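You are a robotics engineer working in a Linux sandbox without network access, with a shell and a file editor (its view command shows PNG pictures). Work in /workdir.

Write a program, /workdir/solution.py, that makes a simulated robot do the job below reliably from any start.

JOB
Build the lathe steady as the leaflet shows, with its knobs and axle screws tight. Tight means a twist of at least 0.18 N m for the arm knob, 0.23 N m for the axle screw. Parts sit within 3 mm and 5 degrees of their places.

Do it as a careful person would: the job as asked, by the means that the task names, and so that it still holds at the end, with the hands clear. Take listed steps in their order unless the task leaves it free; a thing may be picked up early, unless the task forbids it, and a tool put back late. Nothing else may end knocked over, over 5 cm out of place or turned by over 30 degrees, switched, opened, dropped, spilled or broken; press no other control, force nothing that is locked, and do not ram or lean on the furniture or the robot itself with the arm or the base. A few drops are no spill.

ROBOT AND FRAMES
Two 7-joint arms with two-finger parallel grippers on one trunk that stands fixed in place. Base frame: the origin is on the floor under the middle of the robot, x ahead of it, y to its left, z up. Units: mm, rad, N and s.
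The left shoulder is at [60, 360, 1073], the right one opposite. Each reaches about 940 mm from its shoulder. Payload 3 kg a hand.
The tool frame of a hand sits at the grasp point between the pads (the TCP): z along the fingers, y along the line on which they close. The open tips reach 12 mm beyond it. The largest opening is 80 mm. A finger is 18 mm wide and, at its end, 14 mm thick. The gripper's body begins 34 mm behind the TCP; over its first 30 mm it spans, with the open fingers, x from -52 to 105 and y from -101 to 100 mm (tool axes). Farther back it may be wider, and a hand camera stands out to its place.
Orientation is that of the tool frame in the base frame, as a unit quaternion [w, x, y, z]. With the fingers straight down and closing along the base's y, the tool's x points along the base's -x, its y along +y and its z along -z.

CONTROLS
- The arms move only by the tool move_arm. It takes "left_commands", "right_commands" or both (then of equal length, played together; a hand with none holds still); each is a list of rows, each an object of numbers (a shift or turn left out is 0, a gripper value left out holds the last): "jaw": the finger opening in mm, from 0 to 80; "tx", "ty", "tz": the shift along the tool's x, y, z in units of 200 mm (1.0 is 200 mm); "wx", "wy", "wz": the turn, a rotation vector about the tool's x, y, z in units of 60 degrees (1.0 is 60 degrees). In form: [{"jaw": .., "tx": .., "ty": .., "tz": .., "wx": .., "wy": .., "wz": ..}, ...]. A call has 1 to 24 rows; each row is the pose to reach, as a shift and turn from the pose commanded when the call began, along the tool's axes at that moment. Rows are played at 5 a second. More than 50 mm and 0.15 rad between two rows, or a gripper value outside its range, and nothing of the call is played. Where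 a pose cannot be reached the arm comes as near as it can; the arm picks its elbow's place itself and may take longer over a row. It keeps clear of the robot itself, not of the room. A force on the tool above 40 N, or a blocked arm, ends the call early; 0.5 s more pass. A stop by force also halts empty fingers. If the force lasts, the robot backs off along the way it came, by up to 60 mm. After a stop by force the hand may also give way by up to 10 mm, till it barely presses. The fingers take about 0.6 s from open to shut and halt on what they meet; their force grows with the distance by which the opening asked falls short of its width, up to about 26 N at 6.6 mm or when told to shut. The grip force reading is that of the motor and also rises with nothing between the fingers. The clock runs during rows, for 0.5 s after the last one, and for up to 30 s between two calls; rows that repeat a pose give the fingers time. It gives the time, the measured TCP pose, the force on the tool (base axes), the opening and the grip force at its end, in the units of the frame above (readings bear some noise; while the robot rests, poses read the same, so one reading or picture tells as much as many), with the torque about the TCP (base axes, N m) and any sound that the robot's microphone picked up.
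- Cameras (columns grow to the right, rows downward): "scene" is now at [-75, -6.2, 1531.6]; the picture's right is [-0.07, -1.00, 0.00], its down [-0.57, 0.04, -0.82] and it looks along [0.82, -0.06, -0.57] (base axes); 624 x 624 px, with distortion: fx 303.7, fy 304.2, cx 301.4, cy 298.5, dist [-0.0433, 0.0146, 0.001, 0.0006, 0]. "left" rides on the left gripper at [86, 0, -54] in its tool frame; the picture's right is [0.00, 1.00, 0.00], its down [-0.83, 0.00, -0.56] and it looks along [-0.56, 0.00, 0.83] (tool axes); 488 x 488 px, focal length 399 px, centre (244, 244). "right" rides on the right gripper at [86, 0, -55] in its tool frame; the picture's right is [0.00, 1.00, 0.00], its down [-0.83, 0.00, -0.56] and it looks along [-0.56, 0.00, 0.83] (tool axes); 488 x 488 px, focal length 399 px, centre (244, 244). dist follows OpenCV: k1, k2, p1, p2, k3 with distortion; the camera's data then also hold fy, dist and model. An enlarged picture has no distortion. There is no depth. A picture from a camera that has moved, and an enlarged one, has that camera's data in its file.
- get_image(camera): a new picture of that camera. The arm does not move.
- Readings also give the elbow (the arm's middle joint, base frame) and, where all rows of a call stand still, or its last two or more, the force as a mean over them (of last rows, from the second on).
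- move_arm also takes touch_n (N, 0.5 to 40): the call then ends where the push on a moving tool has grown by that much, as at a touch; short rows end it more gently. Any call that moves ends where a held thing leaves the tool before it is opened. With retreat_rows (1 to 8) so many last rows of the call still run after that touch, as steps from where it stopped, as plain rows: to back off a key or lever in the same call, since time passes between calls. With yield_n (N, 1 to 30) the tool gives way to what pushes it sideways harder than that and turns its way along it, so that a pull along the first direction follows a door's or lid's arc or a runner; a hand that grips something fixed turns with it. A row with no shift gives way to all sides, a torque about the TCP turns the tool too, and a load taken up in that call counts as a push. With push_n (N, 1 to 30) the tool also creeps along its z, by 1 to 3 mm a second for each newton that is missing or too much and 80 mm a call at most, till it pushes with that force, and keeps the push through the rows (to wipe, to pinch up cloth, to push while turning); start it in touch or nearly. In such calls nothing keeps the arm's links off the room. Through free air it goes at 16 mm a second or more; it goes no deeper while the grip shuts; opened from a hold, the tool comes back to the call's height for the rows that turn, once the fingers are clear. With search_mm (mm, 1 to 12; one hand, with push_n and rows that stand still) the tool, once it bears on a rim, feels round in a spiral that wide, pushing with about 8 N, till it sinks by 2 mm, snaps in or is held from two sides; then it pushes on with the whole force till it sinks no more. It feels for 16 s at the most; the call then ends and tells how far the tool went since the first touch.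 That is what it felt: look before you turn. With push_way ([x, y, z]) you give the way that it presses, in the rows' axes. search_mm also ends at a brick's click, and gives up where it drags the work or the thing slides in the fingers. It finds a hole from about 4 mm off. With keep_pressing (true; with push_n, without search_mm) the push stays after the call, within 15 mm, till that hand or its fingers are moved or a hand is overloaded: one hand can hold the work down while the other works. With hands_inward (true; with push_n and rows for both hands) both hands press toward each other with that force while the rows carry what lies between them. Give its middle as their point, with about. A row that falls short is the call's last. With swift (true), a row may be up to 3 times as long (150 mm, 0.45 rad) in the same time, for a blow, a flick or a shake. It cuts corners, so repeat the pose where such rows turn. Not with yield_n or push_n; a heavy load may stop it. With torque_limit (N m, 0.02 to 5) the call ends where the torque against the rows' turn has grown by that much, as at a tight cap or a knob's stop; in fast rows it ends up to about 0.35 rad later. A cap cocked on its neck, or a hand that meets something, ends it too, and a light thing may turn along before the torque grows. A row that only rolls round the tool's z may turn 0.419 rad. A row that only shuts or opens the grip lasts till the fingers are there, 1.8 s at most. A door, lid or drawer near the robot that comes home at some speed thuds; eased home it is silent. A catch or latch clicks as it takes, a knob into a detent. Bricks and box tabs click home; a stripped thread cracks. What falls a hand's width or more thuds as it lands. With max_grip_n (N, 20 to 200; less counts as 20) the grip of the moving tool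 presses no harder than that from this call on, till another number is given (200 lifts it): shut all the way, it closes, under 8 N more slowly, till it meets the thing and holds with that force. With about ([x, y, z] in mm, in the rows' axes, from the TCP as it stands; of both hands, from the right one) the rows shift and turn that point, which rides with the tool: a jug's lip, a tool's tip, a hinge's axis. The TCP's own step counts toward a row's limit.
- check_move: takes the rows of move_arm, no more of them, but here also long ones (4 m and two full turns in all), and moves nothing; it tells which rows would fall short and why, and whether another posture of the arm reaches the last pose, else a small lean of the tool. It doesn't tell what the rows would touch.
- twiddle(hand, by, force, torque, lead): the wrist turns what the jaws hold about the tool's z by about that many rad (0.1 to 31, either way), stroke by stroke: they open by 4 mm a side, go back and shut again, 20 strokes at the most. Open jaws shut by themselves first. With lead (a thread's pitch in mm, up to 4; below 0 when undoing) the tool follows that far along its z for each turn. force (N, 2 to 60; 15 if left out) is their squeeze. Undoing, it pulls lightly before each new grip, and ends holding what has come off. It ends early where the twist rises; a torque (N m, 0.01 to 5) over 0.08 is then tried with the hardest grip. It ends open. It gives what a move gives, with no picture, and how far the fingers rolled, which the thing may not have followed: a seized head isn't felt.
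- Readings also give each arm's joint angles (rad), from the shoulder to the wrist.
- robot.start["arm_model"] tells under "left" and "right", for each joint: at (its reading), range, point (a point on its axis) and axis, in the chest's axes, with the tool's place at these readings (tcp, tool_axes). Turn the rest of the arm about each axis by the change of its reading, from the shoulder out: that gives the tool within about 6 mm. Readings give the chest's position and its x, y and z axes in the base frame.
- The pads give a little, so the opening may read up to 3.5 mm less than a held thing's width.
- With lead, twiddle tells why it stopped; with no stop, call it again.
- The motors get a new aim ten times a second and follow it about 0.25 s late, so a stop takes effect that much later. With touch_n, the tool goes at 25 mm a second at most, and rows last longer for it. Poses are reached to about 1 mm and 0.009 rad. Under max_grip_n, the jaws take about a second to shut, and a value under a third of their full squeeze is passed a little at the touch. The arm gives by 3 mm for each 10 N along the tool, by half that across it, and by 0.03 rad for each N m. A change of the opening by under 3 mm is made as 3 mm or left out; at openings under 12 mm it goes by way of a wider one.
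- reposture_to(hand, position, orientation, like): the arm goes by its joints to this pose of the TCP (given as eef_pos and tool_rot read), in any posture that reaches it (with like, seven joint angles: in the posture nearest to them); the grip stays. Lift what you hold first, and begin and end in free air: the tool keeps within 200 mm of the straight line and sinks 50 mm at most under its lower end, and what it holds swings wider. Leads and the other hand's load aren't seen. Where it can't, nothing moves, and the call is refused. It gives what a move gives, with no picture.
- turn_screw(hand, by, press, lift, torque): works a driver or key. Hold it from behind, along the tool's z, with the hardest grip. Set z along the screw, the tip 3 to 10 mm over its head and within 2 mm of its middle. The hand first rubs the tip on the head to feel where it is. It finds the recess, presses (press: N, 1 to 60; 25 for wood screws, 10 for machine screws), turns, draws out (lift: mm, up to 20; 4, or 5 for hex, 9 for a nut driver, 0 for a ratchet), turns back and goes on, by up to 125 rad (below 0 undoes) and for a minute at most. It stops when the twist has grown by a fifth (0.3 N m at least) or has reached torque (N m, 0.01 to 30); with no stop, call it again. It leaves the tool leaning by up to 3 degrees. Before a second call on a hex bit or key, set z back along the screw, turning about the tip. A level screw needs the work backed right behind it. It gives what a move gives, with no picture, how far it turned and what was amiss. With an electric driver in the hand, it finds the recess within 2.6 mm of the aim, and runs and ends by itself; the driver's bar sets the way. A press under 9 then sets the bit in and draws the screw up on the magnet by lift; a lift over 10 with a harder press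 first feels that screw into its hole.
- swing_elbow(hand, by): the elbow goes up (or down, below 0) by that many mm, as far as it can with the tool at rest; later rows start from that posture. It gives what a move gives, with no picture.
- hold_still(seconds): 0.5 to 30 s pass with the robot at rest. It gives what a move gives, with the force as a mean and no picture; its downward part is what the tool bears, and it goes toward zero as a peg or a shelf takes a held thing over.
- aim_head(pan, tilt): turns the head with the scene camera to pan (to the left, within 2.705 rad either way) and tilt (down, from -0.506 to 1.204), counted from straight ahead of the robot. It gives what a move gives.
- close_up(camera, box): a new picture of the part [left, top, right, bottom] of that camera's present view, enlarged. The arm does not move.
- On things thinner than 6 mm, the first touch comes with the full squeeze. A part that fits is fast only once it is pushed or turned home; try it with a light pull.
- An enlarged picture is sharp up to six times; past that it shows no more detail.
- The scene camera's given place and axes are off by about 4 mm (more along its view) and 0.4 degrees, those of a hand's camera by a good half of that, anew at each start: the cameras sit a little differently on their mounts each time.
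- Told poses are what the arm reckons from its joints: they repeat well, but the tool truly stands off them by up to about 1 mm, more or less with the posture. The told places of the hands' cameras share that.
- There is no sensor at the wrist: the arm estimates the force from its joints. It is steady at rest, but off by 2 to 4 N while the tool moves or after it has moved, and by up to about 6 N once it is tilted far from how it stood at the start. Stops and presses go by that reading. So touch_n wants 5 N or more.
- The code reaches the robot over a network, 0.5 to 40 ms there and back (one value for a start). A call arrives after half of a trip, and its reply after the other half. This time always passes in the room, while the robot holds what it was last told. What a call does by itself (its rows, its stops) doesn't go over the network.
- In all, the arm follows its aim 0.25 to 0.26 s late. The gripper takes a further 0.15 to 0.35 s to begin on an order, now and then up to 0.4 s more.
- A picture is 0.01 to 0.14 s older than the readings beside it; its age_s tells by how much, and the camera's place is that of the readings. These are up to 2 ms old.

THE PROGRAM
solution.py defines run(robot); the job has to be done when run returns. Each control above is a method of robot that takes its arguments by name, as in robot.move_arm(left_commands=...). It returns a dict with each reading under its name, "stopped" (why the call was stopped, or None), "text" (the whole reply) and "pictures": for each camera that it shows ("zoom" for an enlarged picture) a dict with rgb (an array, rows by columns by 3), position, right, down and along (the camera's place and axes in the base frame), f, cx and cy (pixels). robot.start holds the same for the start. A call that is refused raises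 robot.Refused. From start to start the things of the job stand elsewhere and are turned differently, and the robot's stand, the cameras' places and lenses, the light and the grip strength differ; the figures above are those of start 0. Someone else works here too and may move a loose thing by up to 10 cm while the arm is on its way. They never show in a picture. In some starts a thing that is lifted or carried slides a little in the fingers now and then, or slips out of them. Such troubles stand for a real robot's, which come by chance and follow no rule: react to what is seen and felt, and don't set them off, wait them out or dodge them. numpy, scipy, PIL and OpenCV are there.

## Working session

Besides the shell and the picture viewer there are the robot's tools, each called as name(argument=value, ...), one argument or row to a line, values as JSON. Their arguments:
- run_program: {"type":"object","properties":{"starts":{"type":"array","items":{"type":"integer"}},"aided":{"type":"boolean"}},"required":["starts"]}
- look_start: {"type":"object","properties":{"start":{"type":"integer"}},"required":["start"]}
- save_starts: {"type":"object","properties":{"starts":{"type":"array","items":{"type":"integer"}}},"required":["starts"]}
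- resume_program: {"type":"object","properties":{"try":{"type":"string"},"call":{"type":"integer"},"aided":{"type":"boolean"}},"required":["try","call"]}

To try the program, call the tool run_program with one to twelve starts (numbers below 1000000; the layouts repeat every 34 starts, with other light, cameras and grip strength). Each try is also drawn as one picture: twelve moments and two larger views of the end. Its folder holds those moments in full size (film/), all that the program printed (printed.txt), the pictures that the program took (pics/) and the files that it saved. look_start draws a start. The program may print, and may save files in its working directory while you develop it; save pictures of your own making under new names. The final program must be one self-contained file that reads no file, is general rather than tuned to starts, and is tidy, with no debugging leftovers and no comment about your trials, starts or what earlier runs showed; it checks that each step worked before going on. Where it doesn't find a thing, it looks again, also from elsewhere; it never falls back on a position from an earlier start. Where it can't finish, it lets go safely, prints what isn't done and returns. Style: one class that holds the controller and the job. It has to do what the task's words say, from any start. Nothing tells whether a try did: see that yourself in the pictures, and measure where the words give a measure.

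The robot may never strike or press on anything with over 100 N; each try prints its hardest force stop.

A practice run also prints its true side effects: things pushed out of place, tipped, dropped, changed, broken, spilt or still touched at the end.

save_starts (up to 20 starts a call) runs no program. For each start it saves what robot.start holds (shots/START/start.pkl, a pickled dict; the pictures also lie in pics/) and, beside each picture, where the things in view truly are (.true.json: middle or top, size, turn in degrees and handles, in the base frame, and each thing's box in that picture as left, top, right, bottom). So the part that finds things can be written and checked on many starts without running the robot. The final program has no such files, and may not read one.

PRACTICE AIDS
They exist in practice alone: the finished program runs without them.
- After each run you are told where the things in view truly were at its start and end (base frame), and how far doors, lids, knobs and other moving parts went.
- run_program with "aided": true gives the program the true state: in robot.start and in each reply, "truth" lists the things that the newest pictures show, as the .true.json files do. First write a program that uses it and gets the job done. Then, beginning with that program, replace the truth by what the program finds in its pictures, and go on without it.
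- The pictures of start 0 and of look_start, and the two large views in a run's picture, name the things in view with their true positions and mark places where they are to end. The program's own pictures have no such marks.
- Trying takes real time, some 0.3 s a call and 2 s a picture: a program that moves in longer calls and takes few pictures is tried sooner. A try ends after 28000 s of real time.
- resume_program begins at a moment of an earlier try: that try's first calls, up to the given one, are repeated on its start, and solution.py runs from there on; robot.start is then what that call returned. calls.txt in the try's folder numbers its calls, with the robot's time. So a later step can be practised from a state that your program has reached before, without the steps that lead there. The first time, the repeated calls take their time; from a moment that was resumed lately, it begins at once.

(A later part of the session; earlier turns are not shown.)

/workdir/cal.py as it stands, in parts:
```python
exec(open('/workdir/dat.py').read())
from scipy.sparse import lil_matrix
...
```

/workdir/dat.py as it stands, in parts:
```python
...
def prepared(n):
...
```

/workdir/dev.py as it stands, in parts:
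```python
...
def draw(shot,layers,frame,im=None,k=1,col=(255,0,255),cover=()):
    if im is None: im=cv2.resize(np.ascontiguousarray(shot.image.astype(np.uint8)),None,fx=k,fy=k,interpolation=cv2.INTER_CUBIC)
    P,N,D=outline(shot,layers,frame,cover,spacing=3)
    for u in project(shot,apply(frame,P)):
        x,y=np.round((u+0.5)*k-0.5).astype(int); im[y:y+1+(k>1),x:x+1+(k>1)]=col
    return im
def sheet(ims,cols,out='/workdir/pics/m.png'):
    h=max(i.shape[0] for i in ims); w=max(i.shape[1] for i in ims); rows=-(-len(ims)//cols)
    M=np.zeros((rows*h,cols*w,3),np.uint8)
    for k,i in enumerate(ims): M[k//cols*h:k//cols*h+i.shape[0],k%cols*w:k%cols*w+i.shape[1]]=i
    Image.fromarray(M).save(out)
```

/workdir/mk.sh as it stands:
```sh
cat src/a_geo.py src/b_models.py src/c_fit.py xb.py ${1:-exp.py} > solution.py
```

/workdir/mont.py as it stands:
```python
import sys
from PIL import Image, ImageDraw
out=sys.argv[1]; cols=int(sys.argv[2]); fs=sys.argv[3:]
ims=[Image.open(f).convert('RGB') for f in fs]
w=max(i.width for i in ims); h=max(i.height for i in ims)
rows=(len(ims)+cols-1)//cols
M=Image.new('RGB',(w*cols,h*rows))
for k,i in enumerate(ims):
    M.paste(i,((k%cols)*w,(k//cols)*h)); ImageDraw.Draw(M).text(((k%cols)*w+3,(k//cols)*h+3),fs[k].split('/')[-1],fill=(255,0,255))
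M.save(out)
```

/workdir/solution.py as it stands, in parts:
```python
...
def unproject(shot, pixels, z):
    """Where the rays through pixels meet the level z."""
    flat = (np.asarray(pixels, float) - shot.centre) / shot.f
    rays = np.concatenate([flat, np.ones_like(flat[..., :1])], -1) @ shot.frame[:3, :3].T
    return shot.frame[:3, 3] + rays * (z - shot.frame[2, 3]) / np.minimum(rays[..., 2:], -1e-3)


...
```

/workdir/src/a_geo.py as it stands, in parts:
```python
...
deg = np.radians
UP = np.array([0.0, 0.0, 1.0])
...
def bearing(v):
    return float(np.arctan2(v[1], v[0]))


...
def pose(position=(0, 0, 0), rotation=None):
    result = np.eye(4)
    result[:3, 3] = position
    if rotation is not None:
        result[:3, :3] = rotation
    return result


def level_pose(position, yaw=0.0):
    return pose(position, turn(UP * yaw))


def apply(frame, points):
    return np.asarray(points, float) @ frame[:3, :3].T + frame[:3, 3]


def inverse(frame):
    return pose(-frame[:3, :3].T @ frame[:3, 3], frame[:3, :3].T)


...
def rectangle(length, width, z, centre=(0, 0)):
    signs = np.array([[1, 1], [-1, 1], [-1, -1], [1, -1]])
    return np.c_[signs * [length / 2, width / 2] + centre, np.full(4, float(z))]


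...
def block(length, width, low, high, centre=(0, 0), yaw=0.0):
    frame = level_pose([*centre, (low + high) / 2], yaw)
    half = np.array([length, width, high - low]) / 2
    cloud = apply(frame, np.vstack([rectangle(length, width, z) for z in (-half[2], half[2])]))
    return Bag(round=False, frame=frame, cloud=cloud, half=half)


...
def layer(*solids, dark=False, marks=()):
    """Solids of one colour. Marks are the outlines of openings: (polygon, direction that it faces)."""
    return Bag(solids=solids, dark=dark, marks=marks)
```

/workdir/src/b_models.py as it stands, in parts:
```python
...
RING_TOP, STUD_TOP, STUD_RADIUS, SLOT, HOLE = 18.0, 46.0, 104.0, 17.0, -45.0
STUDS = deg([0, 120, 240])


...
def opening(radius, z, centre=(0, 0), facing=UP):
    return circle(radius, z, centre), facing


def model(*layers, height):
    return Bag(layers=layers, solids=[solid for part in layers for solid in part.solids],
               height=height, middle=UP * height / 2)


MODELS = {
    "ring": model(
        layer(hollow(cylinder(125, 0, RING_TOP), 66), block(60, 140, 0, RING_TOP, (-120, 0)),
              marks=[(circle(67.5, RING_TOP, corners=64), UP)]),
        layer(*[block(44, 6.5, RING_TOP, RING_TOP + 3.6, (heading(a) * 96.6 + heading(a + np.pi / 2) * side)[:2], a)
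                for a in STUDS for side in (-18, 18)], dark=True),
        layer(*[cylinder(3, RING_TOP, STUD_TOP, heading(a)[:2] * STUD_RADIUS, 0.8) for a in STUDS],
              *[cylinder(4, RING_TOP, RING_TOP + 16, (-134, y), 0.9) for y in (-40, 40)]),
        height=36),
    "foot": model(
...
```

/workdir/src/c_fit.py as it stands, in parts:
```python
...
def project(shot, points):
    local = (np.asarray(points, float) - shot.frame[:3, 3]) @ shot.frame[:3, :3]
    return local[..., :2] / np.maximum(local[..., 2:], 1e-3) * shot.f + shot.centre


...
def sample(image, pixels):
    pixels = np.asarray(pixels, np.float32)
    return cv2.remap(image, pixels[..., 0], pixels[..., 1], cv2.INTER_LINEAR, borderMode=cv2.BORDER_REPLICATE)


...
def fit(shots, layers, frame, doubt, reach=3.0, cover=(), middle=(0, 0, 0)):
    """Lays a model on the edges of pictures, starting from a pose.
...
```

```bash
cd /workdir && python3 - <<'E'
exec(open('/workdir/dat.py').read())
R={}
for n in (12,13,14,15,16):
    views,truth,ring=prepared(n); B=level_pose([755,-50,749])
    for nm,L,mid,dz in (('low',[layer(block(160,24,0,12,(-50,-292)))],[-50,-292,6],1),('lowh',[layer(block(160,24,0,12,(-50,-292)),marks=[opening(5.4,12,(x-50,-292)) for x in(-65,0,65)])],[-50,-292,6],1),('high',[layer(block(160,24,0,28,(-50,-355)),marks=[opening(3.3,28,(x-50,-355)) for x in(-65,0,65)])],[-50,-355,6],1),('block',[layer(block(40,40,0,45,(106,-291)),marks=[opening(3.7,45,(106,-291))])],[106,-291,20],1)):
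        f=fit(views[:3],L,B,[3,3,dz,0,0,.02],3,middle=mid); R.setdefault(nm,[]).append(np.r_[apply(f.pose,mid)-apply(B,mid),f.match])
    f=fit(views[:3],MODELS['key'].layers,B@level_pose([106,-291,2],np.pi/2),[3,3,3,.02,.02,.05],3,middle=[0,0,100]); R.setdefault('key',[]).append(np.r_[apply(inverse(B),apply(f.pose,[0,0,103])),f.match,f.pose[:2,2]*100,np.degrees(bearing(f.pose[:3,0]))])
    # edges of mat / board / table
    for nm,s,a,b in (('front',views[2],[640,-240,749],[540,-240,749]),('back',views[2],[880,-220,749],[940,-220,749]),('right',views[1],[880,-430,749],[880,-470,749]),('left',views[4],[620,330,749],[620,370,749])):
        if n not in(12,13): continue
        P=np.linspace(a,b,int(np.linalg.norm(np.subtract(a,b)))*2+1); g=sample(s.image,project(s,P)[None])[0].mean(-1); d=g[2:]-g[:-2]
        pk=[i for i in range(1,len(d)-1) if abs(d[i])>12 and abs(d[i])>=abs(d[i-1]) and abs(d[i])>abs(d[i+1])]
        print(n,nm,[(tuple(P[i+1,:2]),int(d[i])) for i in pk].__repr__().replace('np.float64',''))
for k,v in R.items(): print(k); print(np.array(v))
ims=[]
for n in (12,13,14,15,16,17,4):
    views,truth,ring=prepared(n)
    X,Y=np.meshgrid(np.arange(990,540,-2.),np.arange(620,-780,-1.25)+ring[1,3]+62.5,indexing='ij'); P=np.stack([X,Y,X*0+755],-1); num=0;den=0
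    for s in views:
        U=project(s,P); ok=((U>0)&(U<975)).all(-1); w=ok*np.exp(-((Y-s.frame[1,3])/50)**2/2)+1e-30; num=num+sample(s.image,U)*w[...,None]; den=den+w
    ims.append(np.clip(num/den[...,None],0,255).astype(np.uint8))
sheet(ims,1)
E
```

```text
12 front [(((603.5), (-240.0)), 73), (((601.5), (-240.0)), 25), (((600.5), (-240.0)), -31), (((562.5), (-240.0)), -77)]
12 back [(((907.0), (-220.0)), 115), (((908.5), (-220.0)), -38)]
12 right [(((880.0), (-447.0)), 101), (((880.0), (-450.0)), -49), (((880.0), (-452.5)), 13)]
12 left [(((620.0), (338.0)), -63), (((620.0), (347.5)), 119), (((620.0), (350.0)), -45)]
13 front [(((601.5), (-240.0)), 90), (((599.0), (-240.0)), -18), (((563.0), (-240.0)), -17), (((561.0), (-240.0)), -71)]
13 back [(((905.5), (-220.0)), 120), (((906.5), (-220.0)), -36)]
13 right [(((880.0), (-448.5)), 114), (((880.0), (-451.0)), -36)]
13 left [(((620.0), (346.5)), 99), (((620.0), (349.0)), -59), (((620.0), (350.5)), 21)]
low
[[-0.3  -0.58  0.7   0.9 ]
 [-1.12 -1.72 -0.79  0.88]
 [-0.08 -0.03  0.23  0.93]
 [-0.14 -0.61  1.97  0.88]
 [ 0.06  0.79  0.27  0.96]]
lowh
[[ 0.41 -0.58  0.67  0.88]
 [-1.14 -1.72 -0.77  0.85]
 [-0.1  -0.03  0.25  0.9 ]
 [-0.   -0.63  1.87  0.87]
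 [ 0.08  0.78  0.28  0.95]]
high
[[-0.11 -0.73  0.27  0.83]
 [-1.01 -1.94  3.35  0.83]
 [-0.14 -0.44  0.43  0.94]
 [-0.17 -1.25  2.9   0.83]
 [-0.08  0.53  1.14  0.95]]
block
[[ 1.36  0.85 -0.46  0.33]
 [ 0.2   0.21  0.13  0.44]
 [-0.32  0.82 -0.55  0.38]
 [ 0.11  0.75 -0.13  0.36]
 [ 2.04  2.32  0.95  0.38]]
key
[[ 107.16 -291.54  105.5     0.55   -0.47   -0.83   89.97]
 [ 106.03 -292.22  106.07    0.72   -1.16   -1.79   90.02]
 [ 107.38 -292.01  105.57    0.68   -1.6    -2.14   89.83]
 [ 107.62 -292.04  105.94    0.73   -2.54   -2.11   90.31]
 [ 107.15 -290.57  106.69    0.61   -3.25   -2.39   89.89]]
```

View /workdir/pics/m.png

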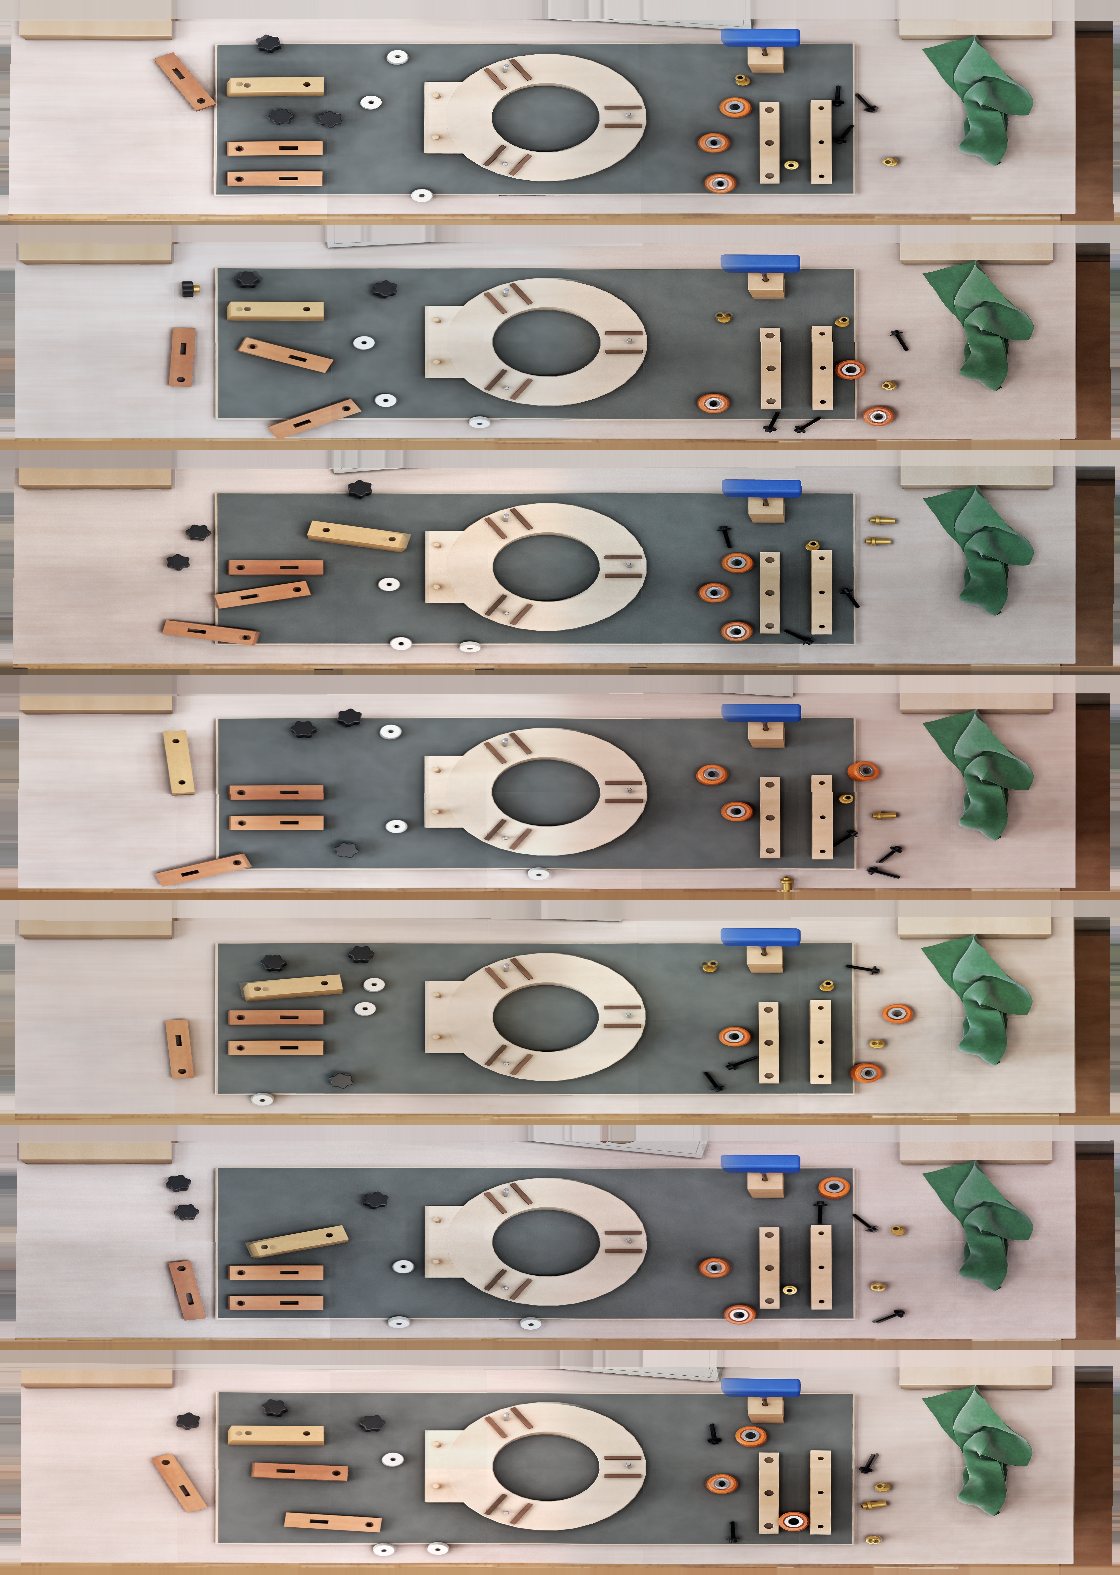

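```bash
cd /workdir && python3 - <<'E'
p='src/b_models.py'; s=open(p).read()
s=s.replace('''MODELS = {
''','''MODELS = {
    "board": model(
        layer(block(310, 800, -BOARD_TOP, 0), marks=[(rectangle(305, 795, 0), UP)]),
        layer(block(160, 24, 0, 12, (-50, -292)), block(160, 24, 0, 28, (-50, -355)),
              marks=[opening(radius, z, (x, y)) for x in (-115, -50, 15)
                     for radius, z, y in ((5.4, 12, -292), (3.3, 28, -355))]),
        layer(block(40, 40, 0, KEY_BLOCK[2], KEY_BLOCK[:2])),
        height=0),
''')
s=s.replace('STUDS = deg([0, 120, 240])','STUDS = deg([0, 120, 240])\nBOARD_TOP, KEY_BLOCK = 9.0, np.array([106.0, -291.0, 45.0])')
open(p,'w').write(s)
exec(open('/workdir/dat.py').read())
ims=[]
for n in (14,16):
  views,truth,ring=prepared(n); B=level_pose([755,-50,749]); L=MODELS['board'].layers
  for s in views[1:3]:
    f=fit([s],L,B,[3,3,2,.003,.003,.01],4); print(f.pose[:3,3],f.match); im=draw(s,L,f.pose,k=2); draw(s,MODELS['key'].layers,f.pose@level_pose([106,-291,2],np.pi/2),im,2,(0,255,0))
    u=(project(s,apply(B,[106,-291,60]))*2).astype(int); im=np.pad(im,((300,300),(300,300),(0,0))); ims.append(im[u[1]+50:u[1]+550,u[0]+50:u[0]+550])
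sheet(ims,2)
E
```

```text
[753.8  -50.08 749.68] 0.7119590044021606
[755.36 -50.37 748.3 ] 0.6512129902839661
[754.28 -49.18 749.56] 0.7620547413825989
[754.66 -49.31 748.4 ] 0.7181839942932129
```

View /workdir/pics/m.png

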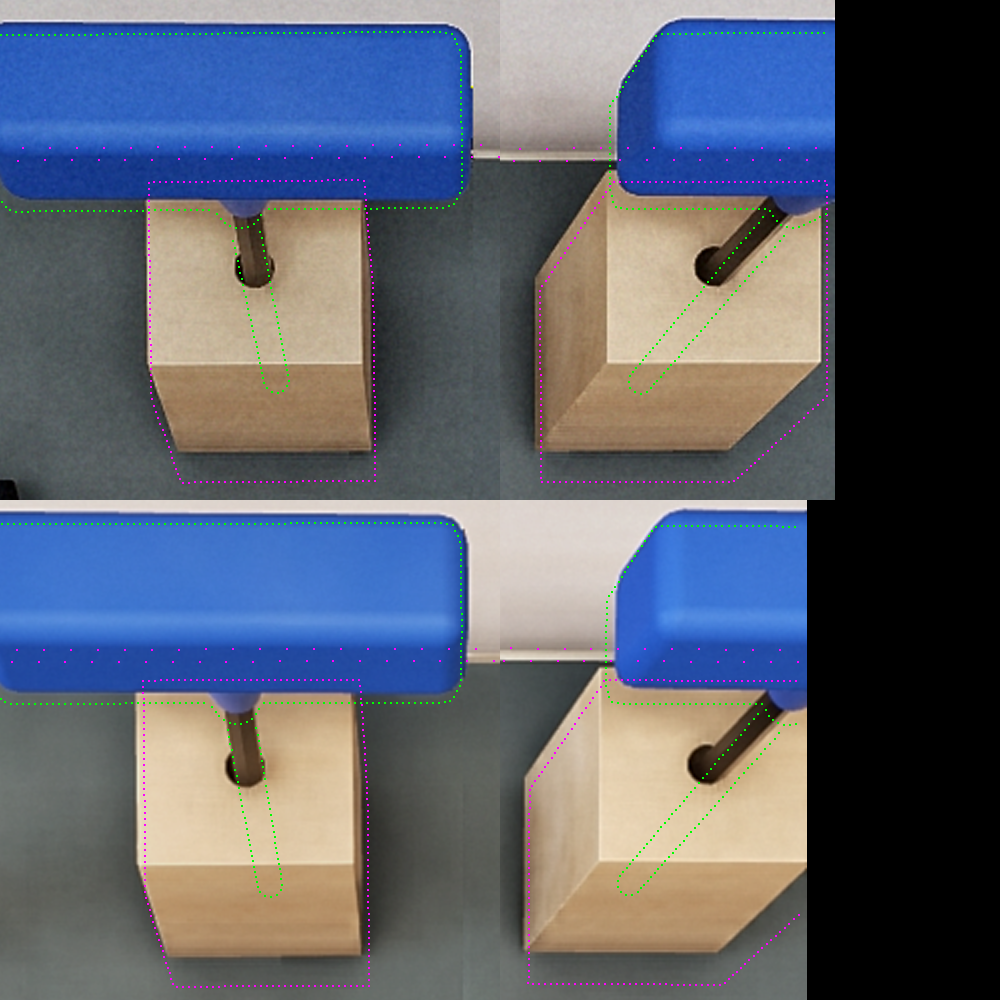

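```bash
cd /workdir && python3 - <<'E'
exec(open('/workdir/dat.py').read())
for n,pts in ((14,{'topFL':((149,365),(108,363)),'topFR':((362,365),(320,363)),'botFL':((177,452),(38,452)),'botFR':((371,452),(229,450)),'hole':((255,268),(214,266))}),(16,{'topFL':((138,365),(99,361)),'botFL':((167,455),(26,450)),'botFR':((361,455),(219,449)),'hole':((245,268),(207,264))})):
  views,truth,ring=prepared(n); B=level_pose([755,-50,749]); L=MODELS['board'].layers; S=[]
  for s in views[1:3]:
    f=fit([s],L[:2],B,[3,3,2,.003,.003,.01],4); u=(project(s,apply(B,[106,-291,60]))*2).astype(int); S.append((s,f.pose,u-250))
  for k,v in pts.items():
    r=least_squares(lambda p:np.concatenate([project(s,apply(F,p))-((np.array(q)+o+.5)/2-.5) for (s,F,o),q in zip(S,v)]),[100,-290,20]); print(n,k,r.x,r.fun)
  s,F,o=S[1]; print('rear',apply(inverse(F),unproject(s,(np.array((108,172) if n==14 else (101,168))+o+.5)/2-.5,F[2,3]+45)))
E
grep -n "861\|860\|key" runs/010_start0/solution.py | head; ls runs/010_start0/pics/0{19,21,24}*; python3 mont.py pics/m.png 3 runs/010_start0/pics/0{19,21,24}_right.png
```

```text
14 topFL [  92.   -270.39   44.59] [-0.01 -0.56  0.01  0.56]
14 topFR [  91.84 -309.99   44.56] [-0.01 -0.75  0.01  0.75]
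14 botFL [  91.37 -270.22    1.55] [-0.   -0.27  0.    0.28]
14 botFR [  91.8  -309.99    0.46] [-0.02 -0.98  0.01  0.98]
14 hole [ 110.05 -290.25   44.45] [-0.01 -0.79  0.01  0.8 ]
rear [ 127.58 -270.19   45.27]
16 topFL [  91.68 -269.95   45.76] [ 0.   -0.6  -0.01  0.6 ]
16 botFL [  91.8  -270.07    1.89] [-0.   -0.55 -0.    0.55]
16 botFR [  91.85 -309.63    2.06] [-0.   -1.26 -0.01  1.26]
16 hole [ 109.55 -289.84   45.91] [ 0.   -0.98 -0.01  0.99]
rear [ 128.12 -270.41   44.88]
runs/010_start0/pics/019_right.json
runs/010_start0/pics/019_right.png
runs/010_start0/pics/021_right.json
runs/010_start0/pics/021_right.png
runs/010_start0/pics/024_right.json
runs/010_start0/pics/024_right.png
```

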